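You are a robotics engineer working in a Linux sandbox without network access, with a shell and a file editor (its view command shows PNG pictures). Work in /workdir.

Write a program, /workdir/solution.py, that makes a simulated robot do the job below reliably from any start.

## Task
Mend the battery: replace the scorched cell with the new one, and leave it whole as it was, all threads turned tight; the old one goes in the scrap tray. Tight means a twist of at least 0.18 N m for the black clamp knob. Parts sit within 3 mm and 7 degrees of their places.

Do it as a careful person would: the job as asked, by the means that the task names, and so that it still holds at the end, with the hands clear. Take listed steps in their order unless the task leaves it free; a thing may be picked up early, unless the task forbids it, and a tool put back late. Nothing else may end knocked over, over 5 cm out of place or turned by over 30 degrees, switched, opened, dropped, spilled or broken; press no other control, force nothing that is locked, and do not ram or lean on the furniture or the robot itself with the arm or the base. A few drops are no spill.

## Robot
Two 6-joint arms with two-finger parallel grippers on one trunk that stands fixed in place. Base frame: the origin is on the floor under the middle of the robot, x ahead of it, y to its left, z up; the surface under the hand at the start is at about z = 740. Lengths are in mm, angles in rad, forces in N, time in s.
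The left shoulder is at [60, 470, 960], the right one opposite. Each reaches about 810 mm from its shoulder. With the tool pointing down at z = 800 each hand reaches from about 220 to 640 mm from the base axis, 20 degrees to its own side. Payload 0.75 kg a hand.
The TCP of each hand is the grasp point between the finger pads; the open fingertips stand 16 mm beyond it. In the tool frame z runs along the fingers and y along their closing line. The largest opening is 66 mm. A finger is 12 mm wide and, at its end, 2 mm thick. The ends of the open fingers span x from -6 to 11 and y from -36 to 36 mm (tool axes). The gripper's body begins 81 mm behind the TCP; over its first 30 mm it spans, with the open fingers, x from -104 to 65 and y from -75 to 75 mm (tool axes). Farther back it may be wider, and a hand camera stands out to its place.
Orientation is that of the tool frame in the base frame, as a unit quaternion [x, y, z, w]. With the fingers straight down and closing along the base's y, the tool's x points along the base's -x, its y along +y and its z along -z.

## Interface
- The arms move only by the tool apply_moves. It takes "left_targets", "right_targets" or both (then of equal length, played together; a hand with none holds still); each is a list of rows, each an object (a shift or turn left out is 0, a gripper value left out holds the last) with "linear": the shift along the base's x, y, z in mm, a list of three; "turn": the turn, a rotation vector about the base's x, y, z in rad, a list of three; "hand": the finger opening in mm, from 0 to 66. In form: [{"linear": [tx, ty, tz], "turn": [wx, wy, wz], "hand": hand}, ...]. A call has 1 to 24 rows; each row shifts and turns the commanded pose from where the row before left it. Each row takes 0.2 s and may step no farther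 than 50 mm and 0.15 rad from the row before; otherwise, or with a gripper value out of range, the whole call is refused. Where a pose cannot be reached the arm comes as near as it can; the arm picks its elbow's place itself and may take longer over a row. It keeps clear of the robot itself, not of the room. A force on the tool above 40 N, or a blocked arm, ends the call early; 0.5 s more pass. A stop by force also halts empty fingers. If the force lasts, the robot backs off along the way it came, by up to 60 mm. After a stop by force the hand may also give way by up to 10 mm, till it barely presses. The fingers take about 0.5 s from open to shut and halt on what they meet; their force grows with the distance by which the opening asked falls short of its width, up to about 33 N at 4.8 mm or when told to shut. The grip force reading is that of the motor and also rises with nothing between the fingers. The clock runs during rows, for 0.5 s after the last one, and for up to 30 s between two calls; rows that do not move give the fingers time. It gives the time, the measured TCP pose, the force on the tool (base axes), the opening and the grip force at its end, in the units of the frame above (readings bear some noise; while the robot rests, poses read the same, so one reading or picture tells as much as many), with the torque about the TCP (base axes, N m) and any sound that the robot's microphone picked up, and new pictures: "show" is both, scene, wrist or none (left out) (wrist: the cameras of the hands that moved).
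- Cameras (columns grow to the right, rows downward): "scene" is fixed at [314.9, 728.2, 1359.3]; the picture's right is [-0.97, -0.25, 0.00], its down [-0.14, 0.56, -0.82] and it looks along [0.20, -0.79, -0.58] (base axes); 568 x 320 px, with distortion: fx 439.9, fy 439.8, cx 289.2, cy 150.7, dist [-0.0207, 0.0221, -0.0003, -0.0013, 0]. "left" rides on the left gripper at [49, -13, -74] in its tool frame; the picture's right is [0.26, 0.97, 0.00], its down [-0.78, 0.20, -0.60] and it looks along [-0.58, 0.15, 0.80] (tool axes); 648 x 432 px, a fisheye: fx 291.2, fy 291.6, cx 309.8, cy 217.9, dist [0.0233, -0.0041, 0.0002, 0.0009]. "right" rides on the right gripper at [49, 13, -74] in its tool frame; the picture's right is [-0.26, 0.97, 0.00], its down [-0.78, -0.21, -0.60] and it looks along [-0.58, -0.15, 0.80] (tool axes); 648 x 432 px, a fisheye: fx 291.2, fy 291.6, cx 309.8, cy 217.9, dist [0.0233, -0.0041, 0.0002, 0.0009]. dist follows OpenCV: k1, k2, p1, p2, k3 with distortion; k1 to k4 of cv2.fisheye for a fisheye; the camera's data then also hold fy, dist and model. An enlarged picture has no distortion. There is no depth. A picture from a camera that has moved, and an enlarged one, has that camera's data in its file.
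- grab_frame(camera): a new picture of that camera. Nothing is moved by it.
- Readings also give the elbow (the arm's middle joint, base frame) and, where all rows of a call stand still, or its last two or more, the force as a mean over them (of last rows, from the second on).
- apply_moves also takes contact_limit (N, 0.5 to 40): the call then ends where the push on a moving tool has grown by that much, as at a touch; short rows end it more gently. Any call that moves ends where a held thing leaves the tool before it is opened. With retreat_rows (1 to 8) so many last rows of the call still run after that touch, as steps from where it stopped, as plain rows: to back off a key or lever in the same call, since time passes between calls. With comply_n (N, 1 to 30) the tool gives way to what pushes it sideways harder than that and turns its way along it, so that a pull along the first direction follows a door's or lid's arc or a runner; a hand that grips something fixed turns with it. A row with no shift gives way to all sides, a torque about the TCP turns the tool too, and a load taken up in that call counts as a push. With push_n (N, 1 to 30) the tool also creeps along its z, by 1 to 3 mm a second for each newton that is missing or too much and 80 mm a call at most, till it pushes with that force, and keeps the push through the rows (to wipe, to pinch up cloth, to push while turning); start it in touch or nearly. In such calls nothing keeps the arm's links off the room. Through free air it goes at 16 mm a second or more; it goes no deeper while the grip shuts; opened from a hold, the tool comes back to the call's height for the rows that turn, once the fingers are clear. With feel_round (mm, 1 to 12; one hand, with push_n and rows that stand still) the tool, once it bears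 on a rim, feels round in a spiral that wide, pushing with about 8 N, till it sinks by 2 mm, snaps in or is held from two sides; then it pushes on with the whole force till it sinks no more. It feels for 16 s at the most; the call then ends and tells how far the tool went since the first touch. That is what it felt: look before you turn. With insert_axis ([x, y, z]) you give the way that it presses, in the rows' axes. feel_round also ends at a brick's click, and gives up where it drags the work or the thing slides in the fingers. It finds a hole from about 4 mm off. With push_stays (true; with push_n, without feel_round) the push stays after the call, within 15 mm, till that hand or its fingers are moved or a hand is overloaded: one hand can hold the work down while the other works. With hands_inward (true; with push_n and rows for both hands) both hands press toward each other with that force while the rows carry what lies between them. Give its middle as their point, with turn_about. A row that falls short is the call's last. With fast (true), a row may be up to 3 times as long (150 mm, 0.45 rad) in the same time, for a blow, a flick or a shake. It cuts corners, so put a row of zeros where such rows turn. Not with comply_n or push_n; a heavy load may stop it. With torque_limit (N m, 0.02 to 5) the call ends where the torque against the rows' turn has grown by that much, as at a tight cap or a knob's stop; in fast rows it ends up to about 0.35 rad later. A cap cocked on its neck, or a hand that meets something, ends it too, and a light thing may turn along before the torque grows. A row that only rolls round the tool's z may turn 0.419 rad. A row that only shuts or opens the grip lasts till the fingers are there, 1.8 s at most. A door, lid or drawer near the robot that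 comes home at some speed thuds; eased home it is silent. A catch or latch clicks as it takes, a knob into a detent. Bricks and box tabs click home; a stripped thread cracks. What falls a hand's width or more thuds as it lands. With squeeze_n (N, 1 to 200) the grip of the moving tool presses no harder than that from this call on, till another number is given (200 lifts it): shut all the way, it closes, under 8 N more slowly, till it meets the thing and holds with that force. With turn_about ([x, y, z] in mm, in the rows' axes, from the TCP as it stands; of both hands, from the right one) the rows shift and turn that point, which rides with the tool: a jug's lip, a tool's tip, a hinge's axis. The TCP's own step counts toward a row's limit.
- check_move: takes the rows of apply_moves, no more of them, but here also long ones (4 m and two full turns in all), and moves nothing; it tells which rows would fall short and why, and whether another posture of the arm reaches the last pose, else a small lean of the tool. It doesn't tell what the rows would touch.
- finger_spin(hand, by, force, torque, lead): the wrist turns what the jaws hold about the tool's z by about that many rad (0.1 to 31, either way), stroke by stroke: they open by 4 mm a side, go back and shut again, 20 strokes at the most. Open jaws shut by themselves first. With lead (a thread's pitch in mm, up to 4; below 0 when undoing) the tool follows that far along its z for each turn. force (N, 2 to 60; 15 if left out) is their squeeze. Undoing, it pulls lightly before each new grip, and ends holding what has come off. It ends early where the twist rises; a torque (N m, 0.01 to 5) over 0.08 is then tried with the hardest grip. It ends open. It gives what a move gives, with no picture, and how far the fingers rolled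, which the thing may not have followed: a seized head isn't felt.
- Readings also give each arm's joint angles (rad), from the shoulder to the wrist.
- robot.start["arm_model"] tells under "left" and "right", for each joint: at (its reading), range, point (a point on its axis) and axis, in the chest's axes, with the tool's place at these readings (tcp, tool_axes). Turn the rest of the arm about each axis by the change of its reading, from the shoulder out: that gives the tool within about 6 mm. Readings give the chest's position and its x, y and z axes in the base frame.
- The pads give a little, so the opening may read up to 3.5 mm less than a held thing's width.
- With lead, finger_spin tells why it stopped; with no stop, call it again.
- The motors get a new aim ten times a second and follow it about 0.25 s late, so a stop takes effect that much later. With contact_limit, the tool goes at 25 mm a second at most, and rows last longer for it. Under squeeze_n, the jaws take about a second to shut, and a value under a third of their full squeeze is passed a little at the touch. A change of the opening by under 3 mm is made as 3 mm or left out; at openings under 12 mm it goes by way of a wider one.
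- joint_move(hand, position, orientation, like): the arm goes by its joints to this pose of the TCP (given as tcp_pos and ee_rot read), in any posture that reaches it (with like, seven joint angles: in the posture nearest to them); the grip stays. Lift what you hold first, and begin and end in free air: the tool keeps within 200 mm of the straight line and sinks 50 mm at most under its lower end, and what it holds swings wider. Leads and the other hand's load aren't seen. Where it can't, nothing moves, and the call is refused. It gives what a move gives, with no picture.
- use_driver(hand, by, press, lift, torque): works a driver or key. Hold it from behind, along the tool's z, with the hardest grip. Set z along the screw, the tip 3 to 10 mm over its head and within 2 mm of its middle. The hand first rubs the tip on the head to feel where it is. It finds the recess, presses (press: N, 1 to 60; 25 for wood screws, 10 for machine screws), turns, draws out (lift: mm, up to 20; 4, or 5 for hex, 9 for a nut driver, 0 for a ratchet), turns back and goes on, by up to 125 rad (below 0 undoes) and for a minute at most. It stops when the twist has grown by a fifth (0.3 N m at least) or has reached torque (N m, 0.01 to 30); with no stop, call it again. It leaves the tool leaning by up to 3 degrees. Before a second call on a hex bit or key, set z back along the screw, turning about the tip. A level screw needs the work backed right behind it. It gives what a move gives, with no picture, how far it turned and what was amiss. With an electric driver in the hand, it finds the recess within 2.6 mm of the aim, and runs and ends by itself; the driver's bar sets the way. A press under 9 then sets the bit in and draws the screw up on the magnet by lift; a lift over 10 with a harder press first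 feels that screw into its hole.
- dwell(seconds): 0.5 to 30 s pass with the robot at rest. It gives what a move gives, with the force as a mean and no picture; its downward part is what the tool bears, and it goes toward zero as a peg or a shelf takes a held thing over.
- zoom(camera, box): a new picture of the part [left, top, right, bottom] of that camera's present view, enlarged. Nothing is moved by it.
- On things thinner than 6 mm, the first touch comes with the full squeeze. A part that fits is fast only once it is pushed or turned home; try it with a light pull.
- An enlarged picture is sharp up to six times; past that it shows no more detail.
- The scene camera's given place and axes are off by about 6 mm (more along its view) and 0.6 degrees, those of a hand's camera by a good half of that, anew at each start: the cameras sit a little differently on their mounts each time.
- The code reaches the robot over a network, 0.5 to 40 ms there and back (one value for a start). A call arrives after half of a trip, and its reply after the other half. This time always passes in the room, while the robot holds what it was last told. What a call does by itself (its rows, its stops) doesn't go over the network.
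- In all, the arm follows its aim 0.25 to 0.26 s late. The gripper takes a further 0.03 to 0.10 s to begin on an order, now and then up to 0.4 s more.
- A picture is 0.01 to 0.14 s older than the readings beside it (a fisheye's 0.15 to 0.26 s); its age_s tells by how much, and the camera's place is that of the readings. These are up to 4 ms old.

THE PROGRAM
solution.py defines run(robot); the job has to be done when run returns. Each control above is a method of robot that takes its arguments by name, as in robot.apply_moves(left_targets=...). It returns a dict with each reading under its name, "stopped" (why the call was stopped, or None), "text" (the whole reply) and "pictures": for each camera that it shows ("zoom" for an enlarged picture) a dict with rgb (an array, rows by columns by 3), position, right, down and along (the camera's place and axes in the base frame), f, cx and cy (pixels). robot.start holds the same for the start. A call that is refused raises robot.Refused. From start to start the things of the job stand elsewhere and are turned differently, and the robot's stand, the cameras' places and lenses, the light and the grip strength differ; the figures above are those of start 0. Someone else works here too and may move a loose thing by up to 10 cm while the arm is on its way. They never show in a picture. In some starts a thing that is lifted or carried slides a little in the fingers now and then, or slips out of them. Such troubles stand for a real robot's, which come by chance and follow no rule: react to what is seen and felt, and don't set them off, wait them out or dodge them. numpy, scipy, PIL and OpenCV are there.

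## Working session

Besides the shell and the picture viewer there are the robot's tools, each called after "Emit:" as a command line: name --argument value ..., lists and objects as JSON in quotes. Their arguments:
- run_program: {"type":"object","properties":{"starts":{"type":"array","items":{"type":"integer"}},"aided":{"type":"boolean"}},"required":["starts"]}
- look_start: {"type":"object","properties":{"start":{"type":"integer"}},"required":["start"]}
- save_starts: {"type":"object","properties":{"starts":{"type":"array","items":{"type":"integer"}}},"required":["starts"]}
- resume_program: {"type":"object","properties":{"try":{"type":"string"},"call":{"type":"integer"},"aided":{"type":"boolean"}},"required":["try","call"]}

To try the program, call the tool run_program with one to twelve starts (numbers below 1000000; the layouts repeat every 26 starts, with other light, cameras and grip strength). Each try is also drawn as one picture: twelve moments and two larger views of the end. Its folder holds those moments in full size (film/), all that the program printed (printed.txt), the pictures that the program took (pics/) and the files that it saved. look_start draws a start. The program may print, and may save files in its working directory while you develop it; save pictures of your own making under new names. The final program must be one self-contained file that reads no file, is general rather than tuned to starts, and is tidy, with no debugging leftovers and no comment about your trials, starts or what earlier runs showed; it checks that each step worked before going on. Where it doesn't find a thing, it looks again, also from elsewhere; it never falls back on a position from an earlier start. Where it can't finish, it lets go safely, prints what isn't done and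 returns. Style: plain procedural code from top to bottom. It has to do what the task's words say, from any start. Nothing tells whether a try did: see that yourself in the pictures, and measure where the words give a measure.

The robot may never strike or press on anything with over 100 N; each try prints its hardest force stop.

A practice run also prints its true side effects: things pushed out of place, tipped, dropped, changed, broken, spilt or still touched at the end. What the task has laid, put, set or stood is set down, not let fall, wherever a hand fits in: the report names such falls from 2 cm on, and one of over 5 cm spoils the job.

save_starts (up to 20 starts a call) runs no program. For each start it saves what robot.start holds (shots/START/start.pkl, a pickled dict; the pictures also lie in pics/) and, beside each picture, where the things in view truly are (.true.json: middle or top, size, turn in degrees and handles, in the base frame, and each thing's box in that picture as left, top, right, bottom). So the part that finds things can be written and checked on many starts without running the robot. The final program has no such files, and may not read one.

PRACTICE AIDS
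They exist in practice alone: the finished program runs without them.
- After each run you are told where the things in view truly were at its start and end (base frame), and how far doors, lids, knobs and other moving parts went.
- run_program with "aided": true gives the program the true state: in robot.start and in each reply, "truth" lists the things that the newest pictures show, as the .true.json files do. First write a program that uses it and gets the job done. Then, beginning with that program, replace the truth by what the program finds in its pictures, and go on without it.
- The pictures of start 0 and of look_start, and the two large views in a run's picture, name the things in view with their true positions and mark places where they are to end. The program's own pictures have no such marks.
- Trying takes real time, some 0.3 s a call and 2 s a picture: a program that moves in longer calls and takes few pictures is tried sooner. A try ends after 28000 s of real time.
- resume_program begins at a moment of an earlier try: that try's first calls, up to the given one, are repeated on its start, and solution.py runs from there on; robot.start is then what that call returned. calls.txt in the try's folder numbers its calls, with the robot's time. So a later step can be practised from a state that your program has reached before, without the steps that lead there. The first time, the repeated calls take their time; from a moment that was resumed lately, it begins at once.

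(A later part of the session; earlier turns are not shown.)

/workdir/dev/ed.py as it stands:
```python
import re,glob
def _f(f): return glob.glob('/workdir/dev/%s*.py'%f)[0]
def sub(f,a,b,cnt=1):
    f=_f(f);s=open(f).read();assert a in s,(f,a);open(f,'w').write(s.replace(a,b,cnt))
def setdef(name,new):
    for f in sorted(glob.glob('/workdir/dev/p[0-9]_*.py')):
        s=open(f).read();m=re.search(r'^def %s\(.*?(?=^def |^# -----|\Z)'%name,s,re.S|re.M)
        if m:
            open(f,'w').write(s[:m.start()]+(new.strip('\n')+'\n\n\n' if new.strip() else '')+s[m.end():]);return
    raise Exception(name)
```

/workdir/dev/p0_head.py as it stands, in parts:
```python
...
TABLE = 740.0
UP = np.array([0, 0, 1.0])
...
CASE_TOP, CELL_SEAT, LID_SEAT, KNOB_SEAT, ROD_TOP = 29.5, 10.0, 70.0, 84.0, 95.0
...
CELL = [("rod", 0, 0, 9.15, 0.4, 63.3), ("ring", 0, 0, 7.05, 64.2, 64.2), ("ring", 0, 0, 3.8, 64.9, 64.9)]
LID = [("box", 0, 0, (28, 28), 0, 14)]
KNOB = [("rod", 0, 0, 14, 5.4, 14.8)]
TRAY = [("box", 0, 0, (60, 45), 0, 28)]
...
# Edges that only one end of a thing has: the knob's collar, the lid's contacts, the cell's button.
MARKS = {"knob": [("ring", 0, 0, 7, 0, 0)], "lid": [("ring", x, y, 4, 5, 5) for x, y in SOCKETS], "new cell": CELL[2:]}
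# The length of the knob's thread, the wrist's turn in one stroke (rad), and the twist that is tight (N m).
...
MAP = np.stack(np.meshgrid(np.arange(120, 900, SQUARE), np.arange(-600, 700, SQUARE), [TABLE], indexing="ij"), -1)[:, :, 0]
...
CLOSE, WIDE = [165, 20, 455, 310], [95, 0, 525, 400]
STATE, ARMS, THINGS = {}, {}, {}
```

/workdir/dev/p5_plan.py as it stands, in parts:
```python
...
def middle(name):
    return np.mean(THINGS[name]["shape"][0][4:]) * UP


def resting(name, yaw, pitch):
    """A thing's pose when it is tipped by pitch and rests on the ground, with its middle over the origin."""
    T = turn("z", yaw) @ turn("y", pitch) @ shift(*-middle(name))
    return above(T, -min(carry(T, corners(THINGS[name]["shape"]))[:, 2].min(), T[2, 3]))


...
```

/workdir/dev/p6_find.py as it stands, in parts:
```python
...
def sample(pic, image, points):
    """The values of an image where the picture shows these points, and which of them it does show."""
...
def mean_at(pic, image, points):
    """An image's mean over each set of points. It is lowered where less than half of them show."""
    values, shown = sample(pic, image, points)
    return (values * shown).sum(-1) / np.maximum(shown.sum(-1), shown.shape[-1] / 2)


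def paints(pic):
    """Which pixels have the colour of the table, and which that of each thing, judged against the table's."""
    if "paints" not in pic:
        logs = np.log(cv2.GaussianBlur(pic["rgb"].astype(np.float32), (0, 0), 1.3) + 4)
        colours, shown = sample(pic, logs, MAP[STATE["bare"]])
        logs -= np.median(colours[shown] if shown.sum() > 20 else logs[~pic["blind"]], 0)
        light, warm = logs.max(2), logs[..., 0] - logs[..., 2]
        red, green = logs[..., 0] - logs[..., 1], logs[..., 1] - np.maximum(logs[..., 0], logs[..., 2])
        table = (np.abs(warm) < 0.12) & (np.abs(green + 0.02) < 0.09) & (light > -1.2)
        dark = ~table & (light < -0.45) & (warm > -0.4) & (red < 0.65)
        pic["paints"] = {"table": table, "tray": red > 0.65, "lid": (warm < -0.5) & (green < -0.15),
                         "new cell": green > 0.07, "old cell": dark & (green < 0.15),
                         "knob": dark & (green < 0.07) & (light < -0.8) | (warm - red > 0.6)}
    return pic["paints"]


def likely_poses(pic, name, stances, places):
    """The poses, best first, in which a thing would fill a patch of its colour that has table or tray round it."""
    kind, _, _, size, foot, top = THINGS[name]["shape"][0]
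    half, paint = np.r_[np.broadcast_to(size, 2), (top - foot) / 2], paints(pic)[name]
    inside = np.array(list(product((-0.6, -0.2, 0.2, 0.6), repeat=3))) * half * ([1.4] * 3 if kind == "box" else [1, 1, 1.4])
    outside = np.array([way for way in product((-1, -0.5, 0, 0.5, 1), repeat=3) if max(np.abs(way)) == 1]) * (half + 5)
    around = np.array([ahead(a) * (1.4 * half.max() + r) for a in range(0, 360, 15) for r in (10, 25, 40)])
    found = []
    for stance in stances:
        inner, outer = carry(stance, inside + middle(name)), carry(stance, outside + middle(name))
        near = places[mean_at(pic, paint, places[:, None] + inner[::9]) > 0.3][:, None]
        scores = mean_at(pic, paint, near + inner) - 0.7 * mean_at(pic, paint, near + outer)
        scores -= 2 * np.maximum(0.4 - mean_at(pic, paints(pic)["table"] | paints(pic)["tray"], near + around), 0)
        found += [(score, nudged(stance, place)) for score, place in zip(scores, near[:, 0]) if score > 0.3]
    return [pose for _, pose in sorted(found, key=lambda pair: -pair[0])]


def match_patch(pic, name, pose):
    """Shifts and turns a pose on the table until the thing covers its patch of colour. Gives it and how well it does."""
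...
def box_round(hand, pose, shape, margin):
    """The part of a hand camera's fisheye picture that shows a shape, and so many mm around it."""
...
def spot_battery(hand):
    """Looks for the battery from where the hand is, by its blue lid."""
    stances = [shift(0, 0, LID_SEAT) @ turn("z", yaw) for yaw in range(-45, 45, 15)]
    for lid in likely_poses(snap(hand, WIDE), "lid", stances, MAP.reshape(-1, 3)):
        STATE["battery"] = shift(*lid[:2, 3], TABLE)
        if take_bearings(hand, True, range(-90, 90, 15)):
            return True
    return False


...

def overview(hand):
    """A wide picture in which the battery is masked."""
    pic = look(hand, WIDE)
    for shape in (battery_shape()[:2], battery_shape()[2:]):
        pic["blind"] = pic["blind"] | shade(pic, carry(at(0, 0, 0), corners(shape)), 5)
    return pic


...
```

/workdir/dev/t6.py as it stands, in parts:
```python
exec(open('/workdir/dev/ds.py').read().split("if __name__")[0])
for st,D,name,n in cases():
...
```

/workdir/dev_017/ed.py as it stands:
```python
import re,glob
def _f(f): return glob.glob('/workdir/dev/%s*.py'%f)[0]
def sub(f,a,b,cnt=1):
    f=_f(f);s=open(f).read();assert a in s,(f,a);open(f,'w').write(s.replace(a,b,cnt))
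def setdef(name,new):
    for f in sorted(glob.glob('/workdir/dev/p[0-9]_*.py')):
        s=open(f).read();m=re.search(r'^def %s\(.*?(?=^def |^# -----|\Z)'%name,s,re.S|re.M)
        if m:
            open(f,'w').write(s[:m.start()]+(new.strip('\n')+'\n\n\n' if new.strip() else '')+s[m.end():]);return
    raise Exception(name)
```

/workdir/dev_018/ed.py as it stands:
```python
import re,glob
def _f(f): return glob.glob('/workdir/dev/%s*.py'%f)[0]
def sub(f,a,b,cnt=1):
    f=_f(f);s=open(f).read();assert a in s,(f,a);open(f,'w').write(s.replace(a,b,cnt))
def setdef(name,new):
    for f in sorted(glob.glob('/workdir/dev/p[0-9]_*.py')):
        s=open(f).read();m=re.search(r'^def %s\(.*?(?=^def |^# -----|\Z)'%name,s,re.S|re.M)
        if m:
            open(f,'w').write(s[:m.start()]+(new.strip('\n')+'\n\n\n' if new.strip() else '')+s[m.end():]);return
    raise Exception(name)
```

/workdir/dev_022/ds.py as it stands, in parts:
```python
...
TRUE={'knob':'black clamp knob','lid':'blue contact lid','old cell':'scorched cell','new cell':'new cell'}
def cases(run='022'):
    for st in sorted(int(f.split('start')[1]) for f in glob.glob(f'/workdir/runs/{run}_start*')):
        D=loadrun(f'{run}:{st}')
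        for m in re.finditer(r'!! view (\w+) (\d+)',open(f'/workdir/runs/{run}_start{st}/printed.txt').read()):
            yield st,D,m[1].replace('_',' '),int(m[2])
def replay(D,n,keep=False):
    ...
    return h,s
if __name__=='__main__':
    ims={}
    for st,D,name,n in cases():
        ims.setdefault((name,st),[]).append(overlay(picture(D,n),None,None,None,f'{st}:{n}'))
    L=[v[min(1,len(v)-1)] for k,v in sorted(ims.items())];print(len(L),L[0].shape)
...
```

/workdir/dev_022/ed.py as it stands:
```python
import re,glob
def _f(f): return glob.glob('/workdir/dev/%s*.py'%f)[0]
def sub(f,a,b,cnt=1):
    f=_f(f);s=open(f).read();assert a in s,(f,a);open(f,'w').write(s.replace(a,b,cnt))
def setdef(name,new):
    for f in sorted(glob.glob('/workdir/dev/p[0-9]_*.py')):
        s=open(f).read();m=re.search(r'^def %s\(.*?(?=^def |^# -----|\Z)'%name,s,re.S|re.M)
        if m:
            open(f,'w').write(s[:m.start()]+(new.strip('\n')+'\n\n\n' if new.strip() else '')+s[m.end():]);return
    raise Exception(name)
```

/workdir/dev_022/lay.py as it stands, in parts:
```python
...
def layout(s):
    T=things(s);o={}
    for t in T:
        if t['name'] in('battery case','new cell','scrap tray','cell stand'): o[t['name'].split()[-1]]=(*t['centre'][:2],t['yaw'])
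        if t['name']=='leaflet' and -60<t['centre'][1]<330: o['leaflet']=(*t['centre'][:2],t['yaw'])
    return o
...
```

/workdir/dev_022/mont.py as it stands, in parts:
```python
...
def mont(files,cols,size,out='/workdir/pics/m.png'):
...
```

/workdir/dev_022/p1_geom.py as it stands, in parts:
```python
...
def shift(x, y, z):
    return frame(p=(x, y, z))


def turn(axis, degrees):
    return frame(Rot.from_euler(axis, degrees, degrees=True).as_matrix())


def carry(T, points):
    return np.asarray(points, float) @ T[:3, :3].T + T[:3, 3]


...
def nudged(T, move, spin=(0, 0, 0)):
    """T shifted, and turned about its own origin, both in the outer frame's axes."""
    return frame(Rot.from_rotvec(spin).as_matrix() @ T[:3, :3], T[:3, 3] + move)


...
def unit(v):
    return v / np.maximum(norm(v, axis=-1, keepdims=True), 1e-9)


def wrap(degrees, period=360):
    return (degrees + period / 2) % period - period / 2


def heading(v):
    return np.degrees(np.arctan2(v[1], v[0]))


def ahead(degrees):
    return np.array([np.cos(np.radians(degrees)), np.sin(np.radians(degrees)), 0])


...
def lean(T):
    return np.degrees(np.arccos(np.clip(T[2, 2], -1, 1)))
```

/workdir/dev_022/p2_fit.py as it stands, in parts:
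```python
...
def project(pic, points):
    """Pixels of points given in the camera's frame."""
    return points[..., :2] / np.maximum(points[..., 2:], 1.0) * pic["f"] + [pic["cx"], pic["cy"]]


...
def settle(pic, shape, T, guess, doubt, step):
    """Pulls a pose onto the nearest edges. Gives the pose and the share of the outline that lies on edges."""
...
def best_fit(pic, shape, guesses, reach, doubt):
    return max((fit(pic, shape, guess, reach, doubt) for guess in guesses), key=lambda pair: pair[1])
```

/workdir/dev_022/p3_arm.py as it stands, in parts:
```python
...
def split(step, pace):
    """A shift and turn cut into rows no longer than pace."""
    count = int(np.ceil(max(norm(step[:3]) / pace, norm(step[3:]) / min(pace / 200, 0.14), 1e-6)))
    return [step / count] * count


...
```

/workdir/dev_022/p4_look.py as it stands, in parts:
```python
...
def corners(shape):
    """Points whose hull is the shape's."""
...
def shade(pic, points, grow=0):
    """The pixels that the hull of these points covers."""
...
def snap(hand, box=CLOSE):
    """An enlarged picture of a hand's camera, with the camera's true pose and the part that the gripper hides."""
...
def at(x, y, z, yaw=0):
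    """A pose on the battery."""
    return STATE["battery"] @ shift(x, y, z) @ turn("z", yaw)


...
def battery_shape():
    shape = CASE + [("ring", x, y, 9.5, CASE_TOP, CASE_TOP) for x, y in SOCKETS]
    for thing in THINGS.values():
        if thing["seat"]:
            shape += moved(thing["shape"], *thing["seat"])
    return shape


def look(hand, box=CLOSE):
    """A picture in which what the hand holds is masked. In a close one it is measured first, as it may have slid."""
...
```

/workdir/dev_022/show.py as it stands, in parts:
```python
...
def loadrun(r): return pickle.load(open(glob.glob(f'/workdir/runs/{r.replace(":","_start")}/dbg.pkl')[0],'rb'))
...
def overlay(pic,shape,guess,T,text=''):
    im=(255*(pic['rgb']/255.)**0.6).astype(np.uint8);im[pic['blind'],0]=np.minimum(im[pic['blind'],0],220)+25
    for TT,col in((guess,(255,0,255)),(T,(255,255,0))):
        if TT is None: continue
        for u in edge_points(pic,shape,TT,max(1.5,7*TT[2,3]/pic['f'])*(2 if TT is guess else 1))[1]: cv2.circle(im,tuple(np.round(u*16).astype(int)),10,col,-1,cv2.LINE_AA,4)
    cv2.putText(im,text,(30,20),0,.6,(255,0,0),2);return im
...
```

```bash
cd /workdir/dev && python3 - <<'E'
from ed import *
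sub('p0','("ring", 0, 0, 7, 0, 0)','("ring", 0, 0, 7.75, 0, 0)')
sub('p0','KNOB = [("rod", 0, 0, 14, 5.4, 14.8)]','KNOB = [("rod", 0, 0, 14, 5.4, 14.8), ("rod", 0, 0, 7.75, 0, 5.4)]')
sub('p5','-min(carry(T, corners(THINGS[name]["shape"]))[:, 2].min(), T[2, 3]))','''-lowest(name, T))


def lowest(name, pose):
    return carry(pose, corners(THINGS[name]["shape"]))[:, 2].min()


def about_middle(name, pose, T):
    """A thing's pose, turned about its middle by a turn given in its own axes."""
    return pose @ shift(*middle(name)) @ T @ shift(*-middle(name))


def levelled(name, pose):
    """A measured pose, made exactly upright, lying or upside down if it is nearly so."""
    off = wrap(lean(pose), 90)
    axis = unit(np.cross(pose[2, :3], UP))
    return about_middle(name, pose, nudged(np.eye(4), 0, -np.radians(off) * axis)) if abs(off) < 8 else pose''')
setdef('overview','''
def overview(hand, parts=(slice(2), slice(2, None))):
    """A wide picture in which these parts of the battery are masked."""
    pic = look(hand, WIDE)
    for part in parts:
        pic["blind"] = pic["blind"] | shade(pic, carry(at(0, 0, 0), corners(battery_shape()[part])), 5)
    return pic
''')
setdef('spot','''
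def apart(poses, distance):
    """The first three of these poses that are so far from one another."""
    chosen = []
    for pose in poses:
        if len(chosen) < 3 and all(norm(pose[:3, 3] - other[:3, 3]) > distance for other in chosen):
            chosen.append(pose)
    return chosen


def spot_tray(hand):
    pic, places = overview(hand), MAP[norm(MAP - at(0, 0, 0)[:3, 3], axis=2) < 420]
    for pose in apart(likely_poses(pic, "tray", [turn("z", yaw) for yaw in range(0, 180, 15)], places), 120):
        pose, share = match_patch(pic, "tray", pose)
        if share > 0.86:
            THINGS["tray"]["pose"] = pose
            return True
    return False


def right_way_round(pic, name, T):
    """Tells a thing's ends apart by the marks on one of them. Gives None where neither end faces the camera."""
    if name not in MARKS:
        return T if (pic["pose"] @ T)[2, 2] > 0 else about_middle(name, T, turn("y", 180))
    marks = MARKS[name]
    way = np.sign(marks[0][4] - middle(name)[2])
    for _ in range(2):
        T, other = about_middle(name, T, turn("y", 180)), T
        if way * unit(inv(T)[:3, 3] - marks[0][4] * UP)[2] > (0.6 if name == "lid" else 0.25):
            return T if fit(pic, marks, T, 1, (0.7, 1, 1))[1] > 0.6 else other
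    return None


def recognise(pic, name, position):
    """Measures a thing that stands, lies or leans near a position. Tells whether it is there."""
    shape = THINGS[name]["shape"]
    places = position + np.array(list(product(range(-12, 13, 3), range(-12, 13, 3), [0])))
    for pitches, doubt in (([0], 2), ([90], 6), ([12, 25, 45, 65, 78], 12)):
        stances = [resting(name, yaw, pitch) for pitch in pitches
                   for yaw in range(0, {0: 90 if name == "lid" else 1, 90: 180}.get(pitch, 360), 10)]
        guesses = [inv(pic["pose"]) @ pose for pose in likely_poses(pic, name, stances, places)[:2 + doubt]]
        if not guesses:
            continue
        doubts = (12, doubt, 6 if name == "lid" else 0.01)
        T, share = best_fit(pic, shape[:1], guesses, 10, doubts)
        T = right_way_round(pic, name, T) if share > 0.6 else None
        if T is None:
            continue
        T, share = fit(pic, shape, T, 2, doubts)
        pose, eye = levelled(name, pic["pose"] @ T), pic["pose"][:3, 3]
        height = lowest(name, pose) - TABLE
        if share > 0.78 and -10 < height < 100 and has_colour(pic, name, pose):
            sink = height / (eye[2] - TABLE) if height < 8 else 0
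            THINGS[name]["pose"] = nudged(pose, sink * (pose[:3, 3] - eye))
            return True
    return False


def spot(hand, name):
    """Looks for a thing on the table and on top of the battery in a wide picture, and makes sure in an enlarged one."""
    if name == "tray":
        return spot_tray(hand)
    off = norm(MAP - at(0, 0, 0)[:3, 3], axis=2)
    places = MAP[off < 420]
    for other in {"knob", "old cell", "new cell"} - {name}:
        if THINGS[other]["pose"] is not None:
            places = places[norm((places - carry(THINGS[other]["pose"], middle(other)))[:, :2], axis=1) > 15]
    stances = [resting(name, yaw, pitch) for pitch in (0, 90) for yaw in range(0, 90 + pitch, 15)]
    poses = apart(likely_poses(overview(hand, [slice(1, None)]), name, stances, places), 50)
    if name == ("knob" if THINGS["lid"]["seat"] else "lid"):
        poses += likely_poses(overview(hand, []), name, stances[:6], MAP[off < 35] + KNOB_SEAT * UP)[:1]
    for pose in poses:
        pic = look(hand, box_round(hand, pose, THINGS[name]["shape"], 25))
        if recognise(pic, name, np.r_[carry(pose, middle(name))[:2], lowest(name, pose)]):
            return True
    return False
''')
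sub('p6','''for lid in likely_poses(snap(hand, WIDE), "lid", stances, MAP.reshape(-1, 3)):''','''for lid in apart(likely_poses(snap(hand, WIDE), "lid", stances, MAP.reshape(-1, 3)), 56):''')
sub('p6','''def likely_poses(''','''def has_colour(pic, name, pose):
    covered = shade(pic, carry(pose, corners(THINGS[name]["shape"]))) & ~pic["blind"]
    return covered.any() and paints(pic)[name][covered].mean() > 0.4


def likely_poses(''')
E
cat > t7.py <<'E'
exec(open('/workdir/dev/ds.py').read().split("if __name__")[0])
_fit=fit;log=[]
def fit(pic,shape,*a):
    r=_fit(pic,shape,*a)
    if a[1]<=2: log.append(('m' if a[1]==1 else 'f')+f'{r[1]:.2f}')
    return r
ims=[]
for st,D,name,n in cases():
    if len(sys.argv)>1 and sys.argv[1] not in name: continue
    h,s=replay(D,n-1);t=s['truth'][TRUE[name]];off=s['battery'][:3,3]-(*s['truth']['battery case']['centre'][:2],TABLE)
    true=np.array(D['snaps'][n]['truth'][TRUE[name]]['centre'])+off
    cands=[];_rec=recognise;_look=look
    def recognise(pic,name,p): cands.append(p);return False
    t0=time.time();spot(h,name);recognise=_rec;t1=time.time()
    d=[round(norm((c-true+9*UP))) for c in cands];out=''
    if cands and min(d)<60:
        replay(D,n);p=look(h,WIDE);log.clear()
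        if recognise(p,name,cands[np.argmin(d)]):
            P=THINGS[name]['pose'];out=f"OK {(carry(P,middle(name))-true).round()} lean {lean(P):.0f} hd {heading(P[:3,2]):.0f}"
        else: ims.append(overlay(p,None,None,None,f'{st}:{n}'))
        out+=' '+' '.join(log)
    print(st,name,n,d,out,f'{t1-t0:.1f}/{time.time()-t1:.1f}s')
mont(ims,6,280)
E
python3 t7.py
```

```text
0 knob 120 [5, 92]  m0.83 f0.69 0.4/1.5s
0 knob 123 [5, 265]  m0.88 f0.76 0.4/1.2s
0 knob 126 [9, 254, 186]   0.5/1.4s
0 lid 147 [2, 330, 295] OK [ 0. -2.  0.] lean 180 hd 57 m1.00 f0.93 0.7/0.3s
0 lid 150 [2, 36]   0.5/0.5s
0 lid 153 [2] OK [-1. -2.  0.] lean 180 hd -139 m1.00 f0.96 0.5/0.3s
0 old cell 180 [150, 8, 139] OK [ 2. -0. -4.] lean 90 hd -121 f0.90 0.5/1.5s
0 old cell 183 [39, 8, 48]  f0.71 f0.70 0.4/2.6s
0 old cell 186 [185, 205, 8] OK [ 0. -0. -4.] lean 90 hd -121 f0.90 0.5/1.2s
1 knob 109 [1, 319]  m0.91 f0.74 m0.92 f0.73 0.5/1.3s
1 knob 112 [5]  m0.94 f0.77 m0.94 f0.77 0.4/1.2s
1 knob 115 [5, 290, 288]  m0.96 f0.77 m0.97 f0.77 0.7/1.2s
1 lid 149 [6, 277, 345] OK [ 2. -0.  0.] lean 180 hd -93 m1.00 f0.84 0.7/0.3s
1 lid 152 [6, 31]   0.5/0.3s
1 lid 155 [2] OK [2. 1. 0.] lean 180 hd 150 m1.00 f0.91 0.4/0.3s
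1 old cell 185 [23, 3, 24]   0.5/2.7s
1 old cell 188 [14, 7, 158]   0.5/0.3s
1 old cell 191 [14, 329, 306] OK [1. 1. 0.] lean 90 hd 145 f0.80 0.9/1.2s
1 new cell 217 [0, 29, 36] OK [ 2. -1.  0.] lean 90 hd 96 m0.85 f0.86 0.4/1.2s
1 new cell 220 [0, 22, 112]   0.3/2.8s
1 new cell 223 [21, 5, 205] OK [ 1. -0. -0.] lean 90 hd -84 m0.57 f0.88 0.4/0.9s
3 knob 110 [2]  m0.94 f0.74 m0.30 f0.70 0.5/1.4s
3 knob 113 [2]  m0.95 f0.76 m0.29 f0.76 0.4/1.4s
3 knob 116 [2, 251, 283] OK [-2. -2. -3.] lean 180 hd 154 m0.99 f0.82 0.7/0.3s
3 lid 136 [4, 393, 319] OK [-2. -2. -0.] lean 180 hd 8 m1.00 f0.94 0.7/0.3s
3 lid 139 [4, 38]   0.5/0.4s
3 lid 142 [7] OK [-4. -3.  0.] lean 180 hd 14 m1.00 f0.93 0.4/0.4s
3 old cell 171 [40, 47, 301]  f0.67 0.6/2.8s
3 old cell 174 [44, 55, 228]   0.5/0.3s
3 old cell 177 [40, 318, 318]  f0.73 0.7/3.0s
3 new cell 199 [3, 20, 30]   0.5/3.4s
3 new cell 202 [3, 20, 20] OK [ 0. -2.  0.] lean 90 hd 55 m0.44 f0.79 m0.36 f0.79 0.5/3.5s
3 new cell 205 [2, 6, 30]  m0.72 f0.68 m0.78 f0.75 0.4/3.7s
5 knob 120 [86, 1] OK [-0.  1.  3.] lean 0 hd 11 m0.27 f0.83 0.4/0.2s
5 knob 123 [450, 4] OK [-0.  1.  3.] lean 0 hd -66 m0.28 f0.89 0.4/0.2s
5 knob 126 [86, 125, 264, 6] OK [0. 0. 3.] lean 0 hd -60 m0.28 f0.87 0.6/0.2s
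9 knob 107 [171, 3] OK [-1. -0.  5.] lean 0 hd -166 m0.38 f0.88 0.5/0.3s
9 knob 110 [96, 2] OK [-2. -1.  5.] lean 0 hd -139 m0.44 f0.86 0.5/0.2s
9 knob 113 [287, 260, 3] OK [-0.  0.  4.] lean 0 hd -5 m0.33 f0.88 0.6/0.2s
9 lid 136 [5, 394, 37] OK [ 0. -4.  0.] lean 180 hd -125 m1.00 f0.94 0.7/0.3s
9 lid 139 [5, 38]   0.4/0.4s
9 lid 142 [5] OK [-1. -4.  0.] lean 180 hd -94 m1.00 f0.93 0.4/0.3s
9 old cell 172 [9, 139, 156] OK [3. 3. 0.] lean 90 hd 18 f0.93 0.5/1.1s
9 old cell 175 [124, 9, 126] OK [6. 4. 0.] lean 90 hd 18 f0.89 0.6/1.3s
9 old cell 178 [157, 131, 12] OK [3. 4. 0.] lean 90 hd 17 f0.93 0.5/0.8s
14 knob 118 [104, 129, 153, 2] OK [-1.  1.  4.] lean 0 hd 123 m0.25 f0.89 0.5/0.3s
14 knob 121 [134, 105, 241, 4] OK [-2.  0.  6.] lean 0 hd -29 m0.27 f0.87 0.6/0.3s
14 knob 124 [129, 226, 2] OK [-1.  2.  4.] lean 0 hd 109 m0.21 f0.78 m0.24 f0.85 0.5/1.1s
14 lid 149 [6, 233, 176] OK [-0. -0.  0.] lean 180 hd 86 m1.00 f0.96 0.7/0.3s
14 lid 152 [5, 38] OK [0. 1. 0.] lean 180 hd 93 m1.00 f0.96 0.5/0.3s
14 lid 155 [3, 240, 184] OK [-2. -0.  0.] lean 180 hd -140 m1.00 f0.95 0.5/0.3s
14 old cell 186 [241, 241, 198]  0.5/0.0s
14 old cell 189 [6, 309, 175] OK [ 2. -1.  0.] lean 90 hd -143 f0.90 0.6/1.4s
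14 old cell 192 [311, 286, 285]  0.8/0.0s
17 knob 103 [125, 2] OK [ 0. -0.  3.] lean 0 hd 163 m0.26 f0.82 0.5/0.2s
17 knob 106 [85, 2] OK [0. 1. 3.] lean 0 hd -112 m0.26 f0.88 0.5/0.2s
17 knob 109 [287, 268, 122, 2] OK [-0. -1.  3.] lean 0 hd 48 m0.25 f0.87 0.5/0.2s
17 lid 129 [4, 319, 266] OK [0. 0. 0.] lean 171 hd -76 m1.00 f0.90 0.7/0.4s
17 lid 132 [4, 49] OK [ 2.  3. -4.] lean 180 hd -107 m1.00 f0.90 0.5/0.3s
17 lid 135 [322, 15, 266]  m0.26 f0.62 0.4/1.9s
17 old cell 159 [20, 128, 35] OK [ 1. -2. -0.] lean 90 hd 180 f0.88 0.5/1.2s
17 old cell 162 [25, 99, 197]   0.5/3.2s
17 old cell 165 [263, 3, 268] OK [-1. -4. -0.] lean 90 hd 180 f0.94 0.6/1.3s
23 knob 102 [140, 155, 207, 2] OK [-1.  1.  4.] lean 0 hd -36 m0.35 f0.87 0.5/0.2s
23 knob 105 [103, 132, 212, 4] OK [-1. -1.  3.] lean 0 hd -34 m0.35 f0.82 0.5/0.3s
23 knob 108 [302, 208, 2] OK [-1.  2.  4.] lean 0 hd 70 m0.31 f0.84 0.6/0.2s
23 lid 127 [263]  0.5/0.0s
23 lid 130 [22]   0.4/1.6s
23 lid 133 [7, 335, 287] OK [2. 1. 1.] lean 161 hd 2 m1.00 f0.95 0.6/1.9s
23 old cell 160 [6, 6, 283] OK [ 0. -0.  0.] lean 90 hd 2 f0.92 0.5/1.4s
23 old cell 163 [5, 1, 153] OK [ 1. -0.  0.] lean 90 hd 1 f0.89 0.4/1.3s
23 old cell 166 [74, 82, 270]  0.8/0.0s
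23 new cell 185 [805, 792, 817]  0.4/0.0s
23 new cell 188 [801, 791, 817]  0.4/0.0s
23 new cell 191 [808, 808, 967]  0.4/0.0s
27 knob 127 [76, 68]  0.5/0.0s
27 knob 130 [114]  0.4/0.0s
27 knob 133 [3, 81, 145] OK [-1. -0.  2.] lean 0 hd -156 m0.22 f0.89 0.5/0.3s
27 lid 155 [4, 37] OK [ 1. -2. -0.] lean 180 hd 35 m1.00 f0.91 0.5/0.3s
27 lid 158 [2, 214, 35] OK [ 1. -1. -0.] lean 180 hd 174 m1.00 f0.94 0.5/0.4s
27 lid 161 [4, 260, 36] OK [-0. -1.  0.] lean 180 hd 40 m1.00 f0.98 0.6/0.3s
27 old cell 194 [106, 8, 100] OK [-1. -2.  0.] lean 90 hd -135 f0.90 0.5/0.6s
27 old cell 197 [199, 199, 192]  0.5/0.0s
27 old cell 200 [112, 122, 3] OK [-4. -1.  0.] lean 90 hd 46 f0.85 0.6/1.0s
27 new cell 227 [4, 4, 335] OK [ 0. -2.  0.] lean 90 hd -9 m0.45 f0.91 0.4/1.5s
27 new cell 230 [19, 2, 32] OK [ 2. -1. -0.] lean 90 hd -9 m0.33 f0.90 0.4/1.2s
27 new cell 233 [4, 5, 174]   0.4/3.1s
46 knob 97 [327, 152, 262, 4] OK [-1. -0.  4.] lean 0 hd -28 m0.37 f0.91 0.5/0.2s
46 knob 100 [128, 102, 4] OK [-1.  0.  4.] lean 0 hd -177 m0.39 f0.80 0.4/0.2s
46 knob 103 [327, 307, 312, 3] OK [-1.  0.  5.] lean 0 hd 118 m0.36 f0.86 0.5/0.2s
46 lid 124 [11, 346, 298] OK [-0. -1.  0.] lean 20 hd -171 m0.12 f0.91 0.5/1.9s
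46 lid 127 [21, 304, 311]   0.6/0.2s
46 lid 130 [11, 334, 354]  m0.16 f0.61 0.5/2.1s
46 old cell 155 [269, 22, 257] OK [-0. -1.  1.] lean 90 hd -88 f0.91 0.5/1.5s
46 old cell 158 [262, 25, 168] OK [-0. -0. -0.] lean 90 hd -88 f0.80 0.3/1.6s
46 old cell 161 [289, 24, 312] OK [ 2. -7. -4.] lean 90 hd -88 f0.83 0.4/1.6s
46 new cell 182 [5, 22, 20] OK [ 0. -2.  0.] lean 90 hd 103 m0.74 f0.79 0.4/1.6s
46 new cell 185 [2, 147, 6]   0.5/2.5s
46 new cell 188 [18, 25, 13] OK [-0. -4.  0.] lean 90 hd 104 m0.92 f0.88 0.4/1.3s
```

```bash
cd /workdir/dev && cat > t5.py <<'E'
exec(open('/workdir/dev/ds.py').read().split("if __name__")[0])
ims=[]
want={(14,186),(14,192),(23,166),(27,197)}
ref={}
for st,D,name,n in cases():
    if (st,n) in want:
        h,s=replay(D,n-1);p=overview(h,[slice(1,None)]);P=paints(p)
        im=overlay(p,None,None,None,f'{st}:{n}')
        o=np.zeros_like(im)+128;o[P['table']]=255;o[P['lid']]=(0,0,255);o[P['new cell']]=(0,200,0);o[P['old cell']]=(255,200,0)
        ims+=[im,o]
    if (st,n) in {(0,123),(1,112),(3,110),(0,120)}:
        h,s=replay(D,n);p=look(h,WIDE);t=s['truth'][TRUE[name]]
        gs=[inv(p['pose'])@nudged(resting(name,y,pp),(*t['centre'][:2],TABLE)) for y,pp in ([(0,180)] if st else [(y,90) for y in range(0,360,30)])]
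        T,sh=best_fit(p,KNOB,gs,20,(12,6,.01));c=project(p,carry(T,(0,0,8))).astype(int)
        ims.append(cv2.resize(overlay(p,KNOB,None,T)[max(c[1]-120,0):c[1]+120,max(c[0]-120,0):c[0]+120],(420,420)))
    if st not in ref:
        r=[]
        for k,s in list(D['snaps'].items())[8::4]:
            h,s=replay(D,k);p=snap(h);logs=np.log(p['rgb']+4.);c,sh=sample(p,logs,MAP[STATE['bare']])
            if sh.sum()>20: m=np.median(c[sh],0);r.append([m[1],m[0]-m[2],m[1]-m[2]])
        ref[st]=1;print(st,np.min(r,0),np.max(r,0))
mont(ims,4,400)
E
python3 t5.py
```

```text
0 [ 4.84 -0.33 -0.13] [ 5.38 -0.22 -0.06]
1 [ 4.99 -0.16 -0.07] [ 5.34 -0.11 -0.02]
3 [ 4.7  -0.23 -0.08] [ 5.23 -0.2  -0.06]
5 [ 5.28 -0.16 -0.07] [ 5.44 -0.12 -0.03]
9 [ 5.16 -0.27 -0.14] [ 5.35 -0.2  -0.08]
14 [ 5.12 -0.25 -0.21] [ 5.32 -0.16 -0.06]
17 [ 4.68 -0.1  -0.08] [5.22 0.04 0.04]
23 [ 5.11 -0.23 -0.1 ] [ 5.28 -0.17 -0.04]
27 [ 4.69 -0.5  -0.39] [ 5.17 -0.08 -0.02]
46 [ 5.09 -0.17 -0.07] [ 5.24 -0.13 -0.05]
```

View /workdir/pics/m.png

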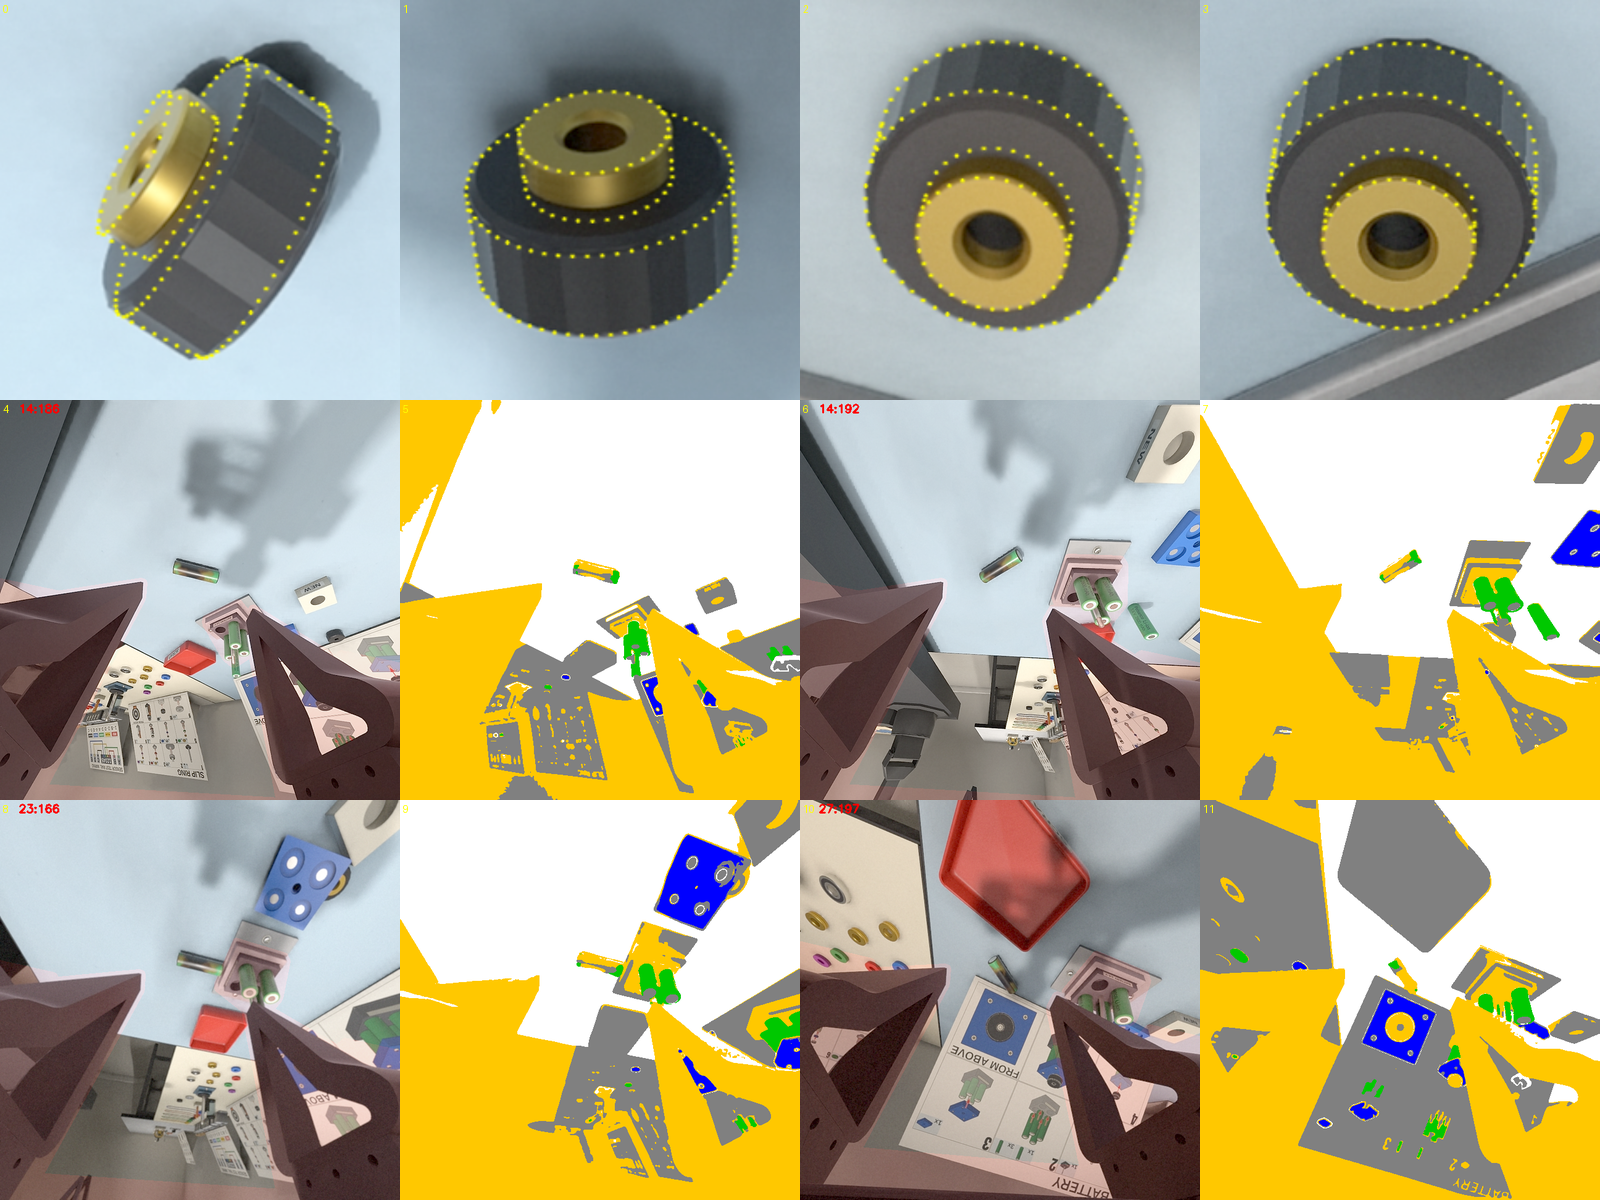

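```bash
cd /workdir/dev && python3 - <<'E'
from ed import *
sub('p0','("rod", 0, 0, 7.75, 0, 5.4)]','("rod", 0, 0, 7.85, 0, 4)]')
setdef('likely_poses','''
def likely_poses(pic, name, stances, places):
    """The poses, best first, in which a thing would just fill a patch of its colour."""
    kind, _, _, size, foot, top = THINGS[name]["shape"][0]
    half, paint = np.r_[np.broadcast_to(size, 2), (top - foot) / 2], paints(pic)[name]
    inside = np.array(list(product((-0.8, -0.3, 0.3, 0.8), repeat=3))) * half * (1 if kind == "box" else [0.75, 0.75, 1])
    outside = np.array([way for way in product((-1, -0.5, 0, 0.5, 1), repeat=3) if 1 in np.abs(way)]) * (half + 5)
    found = []
    for stance in stances:
        inner, outer = carry(stance, inside + middle(name)), carry(stance, outside + middle(name))
        near = places[mean_at(pic, paint, places[:, None] + inner[::9]) > 0.3]
        scores = mean_at(pic, paint, near[:, None] + inner) - 0.7 * mean_at(pic, paint, near[:, None] + outer)
        found += [(score, nudged(stance, place)) for score, place in zip(scores, near) if score > 0.31]
    return [pose for _, pose in sorted(found, key=lambda pair: -pair[0])]
''')
setdef('apart','''
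def candidates(pic, name, stances, places):
    """The few likeliest poses in a wide picture that are apart from one another and have table or tray round them."""
    size = np.abs(corners(THINGS[name]["shape"]) - middle(name)).max()
    around = np.array([ahead(a) * (1.4 * size + r) for a in range(0, 360, 15) for r in (10, 25, 40)])
    ground, chosen = paints(pic)["table"] | paints(pic)["tray"], []
    for pose in likely_poses(pic, name, stances, places):
        centre = carry(pose, middle(name))
        if all(norm(centre - carry(other, middle(name))) > 2 * size for other in chosen):
            if mean_at(pic, ground, centre + around) > 0.3 + 2 * mean_at(pic, paints(pic)[name], centre + around):
                chosen.append(pose)
    return chosen[:3]
''')
sub('p6','apart(likely_poses(pic, "tray", [turn("z", yaw) for yaw in range(0, 180, 15)], places), 120)','candidates(pic, "tray", [turn("z", yaw) for yaw in range(0, 180, 15)], places)')
sub('p6','apart(likely_poses(overview(hand, [slice(1, None)]), name, stances, places), 50)','candidates(overview(hand, [slice(1, None)]), name, stances, places)')
sub('p6','apart(likely_poses(snap(hand, WIDE), "lid", stances, MAP.reshape(-1, 3)), 56)','candidates(snap(hand, WIDE), "lid", stances, MAP.reshape(-1, 3))')
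sub('p6','''        logs -= np.median(colours[shown] if shown.sum() > 20 else logs[~pic["blind"]], 0)
''','''        arm = ARMS[pic["hand"]]
        if shown.sum() > 1000:
            arm["table colour"] = np.median(colours[shown], 0)
        logs -= arm.get("table colour", np.median(logs[~pic["blind"]], 0))
''')
E
sed -i 's/replay(D,n);p=look/tc=ARMS[h]["table colour"];replay(D,n);ARMS[h]["table colour"]=tc;p=look/' t7.py
python3 - <<'E'
s=open('/workdir/dev/t7.py').read()
s=s.replace("""    print(st,name,n,d,out,f'{t1-t0:.1f}/{time.time()-t1:.1f}s')""","""    R.setdefault((name,st),[]).append(f"{d}{out}".replace(', ',','));tm.append(t1-t0)""").replace("ims=[]","ims=[];R={};tm=[]")
s=s.replace("""f"OK {(carry(P,middle(name))-true).round()} lean {lean(P):.0f} hd {heading(P[:3,2]):.0f}\"""","""f" OK{norm(carry(P,middle(name))-true):.0f} L{lean(P):.0f}"+(f" h{heading(P[:3,2]):.0f}" if 1<lean(P)<179 else '')""")
s+="\nfor k,v in sorted(R.items()): print(*k,' | '.join(v))\nprint(max(tm))\n"
open('/workdir/dev/t7.py','w').write(s)
E
python3 t7.py
```

```text
knob 0 [5,92] m0.83 f0.74 | [5,251] OK2 L90 h53 m0.88 f0.84 | [240,9,186] 
knob 1 [1] OK3 L180 m0.91 f0.81 | [5,133] OK4 L180 m0.94 f0.85 | [5] OK3 L180 m0.96 f0.80
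knob 3 [2] OK4 L180 m0.94 f0.82 | [2] OK4 L180 m0.95 f0.84 | [2,241] OK4 L180 m0.99 f0.82
knob 5 [86,1] OK3 L0 m0.27 f0.83 | [4] OK3 L0 m0.28 f0.89 | [86,125,104,6] OK3 L0 m0.28 f0.87
knob 9 [171,3] OK5 L0 m0.38 f0.88 | [96,2] OK6 L0 m0.44 f0.86 | [3] OK4 L0 m0.33 f0.88
knob 14 [106,129,152,2] OK4 L0 m0.25 f0.89 | [134,124,106,4] OK6 L0 m0.26 f0.86 | [129,2] OK5 L0 m0.24 f0.85
knob 17 [125,173,2] OK3 L0 m0.26 f0.82 | [85,2] OK3 L0 m0.26 f0.88 | [287,122,120,2] OK3 L0 m0.25 f0.87
knob 23 [142,155,2] OK4 L0 m0.35 f0.87 | [132,103,4] OK3 L0 m0.35 f0.82 | [2] OK5 L0 m0.30 f0.84
knob 27 [76] | [250] | [3] OK2 L0 m0.22 f0.89
knob 46 [327,152,3] OK4 L0 m0.37 f0.91 | [128,102,3] OK4 L0 m0.40 f0.80 | [311,319,3] OK6 L0 m0.34 f0.80
lid 0 [6] OK2 L180 m1.00 f0.93 | [5] OK1 L180 m1.00 f0.96 | [2] OK2 L180 m1.00 f0.96
lid 1 [6,263,190] OK2 L180 m1.00 f0.84 | [6] OK3 L180 m1.00 f0.95 | [2,306] OK2 L180 m1.00 f0.91
lid 3 [4] OK3 L180 m1.00 f0.94 | [4] OK1 L180 m1.00 f0.95 | [7] OK5 L180 m1.00 f0.93
lid 9 [3] OK4 L180 m1.00 f0.94 | [5] OK3 L180 m1.00 f0.94 | [5] OK4 L180 m1.00 f0.93
lid 14 [6] OK0 L180 m1.00 f0.96 | [3] OK1 L180 m1.00 f0.96 | [3,226,170] OK2 L180 m1.00 f0.95
lid 17 [3] OK0 L171 h-76 m1.00 f0.90 | [4] OK5 L180 m1.00 f0.90 | [329,31,276] m0.28 f0.62
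lid 23 [] | [22]  | [8] 
lid 27 [4] OK2 L180 m1.00 f0.91 | [2] OK1 L180 m1.00 f0.94 | [2,214] OK2 L180 m1.00 f0.98
lid 46 [7,293] OK1 L20 h-171 m0.12 f0.91 | [26]  | [11] m0.12 f0.61
new cell 1 [0] OK2 L90 h96 m0.85 f0.86 | [0,119]  | [21,170,40] OK1 L90 h-84 m0.57 f0.88
new cell 3 [6]  | [3] m0.46 f0.79 m0.52 f0.79 | [2] m0.78 f0.75
new cell 23 [805] | [801] | [808]
new cell 27 [5] OK2 L90 h-9 m0.45 f0.91 | [19,41] OK2 L90 h-9 m0.35 f0.90 | [5,174] 
new cell 46 [3] OK2 L90 h103 m0.69 f0.78 | [2,150]  | [18,106] OK4 L90 h104 m0.92 f0.88
old cell 0 [171,8,70] OK4 L90 h-121 f0.90 | [39,146,27] f0.70 f0.63 | [185,8,253] OK4 L90 h-122 f0.91
old cell 1 [23,123,127] OK1 L90 h145 f0.83 | [14,146,196] OK2 L90 h145 f0.83 | [14,234] OK2 L90 h-35 f0.86
old cell 3 [37,150]  | [40,217,35]  | [40,232,234] f0.73
old cell 9 [9,139,255] OK4 L90 h18 f0.93 | [124,20,44] OK7 L90 h18 f0.89 | [12,147,59] OK5 L90 h17 f0.93
old cell 14 [241,198,213] | [6,309,164] OK2 L90 h-143 f0.90 | [207,278,8] OK1 L90 h37 f0.80
old cell 17 [5,123] OK2 L90 h180 f0.89 | [25,111,36] OK0 L90 h-0 f0.87 | [236,3,101] OK4 L90 h180 f0.94
old cell 23 [6,283,79] OK0 L90 h2 f0.92 | [5,154] OK1 L90 h1 f0.89 | [82,276,6] OK1 L90 h3 f0.94
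old cell 27 [106,8,174] OK2 L90 h-135 f0.90 | [199,17,128] OK1 L90 h46 f0.89 | [107,34] 
old cell 46 [22,269,188] OK2 L90 h-88 f0.92 | [25,262,164] OK3 L90 h94 f0.84 | [24,282,171] OK8 L90 h-88 f0.83
2.1055243015289307
```

```bash
cd /workdir/dev && python3 - <<'E'
from ed import *
sub('p6','''        guesses = [inv(pic["pose"]) @ pose for pose in likely_poses(pic, name, stances, places)[:2 + doubt]]
        if not guesses:
            continue
        doubts = (12, doubt, 6 if name == "lid" else 0.01)
        T, share = best_fit(pic, shape[:1], guesses, 10, doubts)''','''        guesses = {}
        for pose in likely_poses(pic, name, stances, places):
            guesses.setdefault(pose[:3, :3].tobytes(), inv(pic["pose"]) @ pose)
        if not guesses:
            continue
        doubts = (12, doubt, 6 if name == "lid" else 0.01)
        T, share = best_fit(pic, shape[:1], list(guesses.values())[:doubt], 10, doubts)''')
sub('p6','range(-12, 13, 3), range(-12, 13, 3)','range(-21, 22, 3), range(-21, 22, 3)')
E
python3 t7.py lid; cat > t8.py <<'E'
exec(open('/workdir/dev/ds.py').read().split("if __name__")[0])
ims=[]
_r=right_way_round
def right_way_round(pic,name,T):
    for _ in range(2):
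        T=about_middle(name,T,turn('y',180));f=unit(inv(T)[:3,3]-64*UP)[2]
        if f>0.1:
            T2,s0=fit(pic,CELL[:2],T,1,(1,2,.01))
            g=pic['rgb'].mean(2)
            v=[mean_at(pic,g,carry(pic['pose']@T2,[r*ahead(a)+z*UP for a in range(0,360,10)])) for r,z in((1.5,64.9),(5.7,64.2))]
            print('   facing %.2f edge %.2f tight %.2f'%(f,fit(pic,MARKS[name],T,1,(.7,1,1))[1],settle(pic,MARKS[name],T2,T2,(.1,.1,.01),.8)[1]),np.round(v),round(v[0]/v[1],2))
            c=project(pic,carry(T2,64*UP)).astype(int);ims.append(cv2.resize(overlay(pic,CELL,None,T2)[max(c[1]-70,0):c[1]+70,max(c[0]-70,0):c[0]+70],(280,280)))
    return _r(pic,name,T)
import itertools
D1=loadrun('021:48')
for st,D,name,n in itertools.chain(cases(),[(48,D1,'new cell',70),(48,D1,'new cell',73)]):
    if name=='new cell' and st!=23:
        h,s=replay(D,n-1);paints(look(h,WIDE));tc=ARMS[h]['table colour'];replay(D,n);ARMS[h]['table colour']=tc
        off=s['battery'][:3,3]-(*s['truth']['battery case']['centre'][:2],TABLE);true=np.array(D['snaps'][n]['truth'][TRUE[name]]['centre'])+off
        print(st,n);recognise(look(h,WIDE),name,np.r_[true[:2],TABLE])
mont(ims,7,230)
E
python3 t8.py
```

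```text
lid 0 [6] OK2 L180 m1.00 f0.93 | [5] OK1 L180 m1.00 f0.96 | [2] OK2 L180 m1.00 f0.96
lid 1 [6,263,190] OK2 L180 m1.00 f0.84 | [6] OK3 L180 m1.00 f0.95 | [2,306] OK2 L180 m1.00 f0.91
lid 3 [4] OK3 L180 m1.00 f0.94 | [4] OK1 L180 m1.00 f0.95 | [7] 
lid 9 [3] OK4 L180 m1.00 f0.94 | [5] OK3 L180 m1.00 f0.94 | [5] OK4 L180 m1.00 f0.93
lid 14 [6] OK0 L180 m1.00 f0.96 | [3] OK1 L180 m1.00 f0.96 | [3,226,170] OK2 L180 m1.00 f0.95
lid 17 [3] OK0 L171 h-76 m1.00 f0.90 | [4] OK5 L180 m1.00 f0.90 | [329,31,276] m0.28 f0.62
lid 23 [] | [22] m0.29 f0.66 | [8] OK2 L161 h2 m1.00 f0.95
lid 27 [4]  | [2] OK1 L180 m1.00 f0.94 | [2,214] OK2 L180 m1.00 f0.98
lid 46 [7,293] OK1 L20 h-171 m0.13 f0.91 | [26]  | [11] m0.13 f0.61
1.4460663795471191
1 217
   facing 0.26 edge 0.85 tight 0.84 [157. 131.] 1.21
1 220
1 223
   facing 0.41 edge 0.57 tight 0.57 [136.  85.] 1.6
3 199
3 202
   facing 0.39 edge 0.43 tight 0.34 [113.  96.] 1.18
   facing 0.37 edge 0.49 tight 0.33 [114.  96.] 1.19
3 205
   facing 0.20 edge 0.73 tight 0.86 [109. 106.] 1.03
   facing 0.26 edge 0.88 tight 0.87 [109. 106.] 1.04
27 227
   facing 0.31 edge 0.45 tight 0.06 [135. 135.] 1.0
27 230
   facing 0.40 edge 0.33 tight 0.07 [65. 67.] 0.98
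27 233
46 182
   facing 0.26 edge 0.70 tight 0.49 [163. 109.] 1.49
46 185
46 188
   facing 0.42 edge 0.92 tight 0.95 [139.  86.] 1.62
48 70
48 73
   facing 0.84 edge 0.00 tight 0.07 [123. 112.] 1.1
   facing 0.33 edge 0.00 tight 0.38 [117.  85.] 1.37
```

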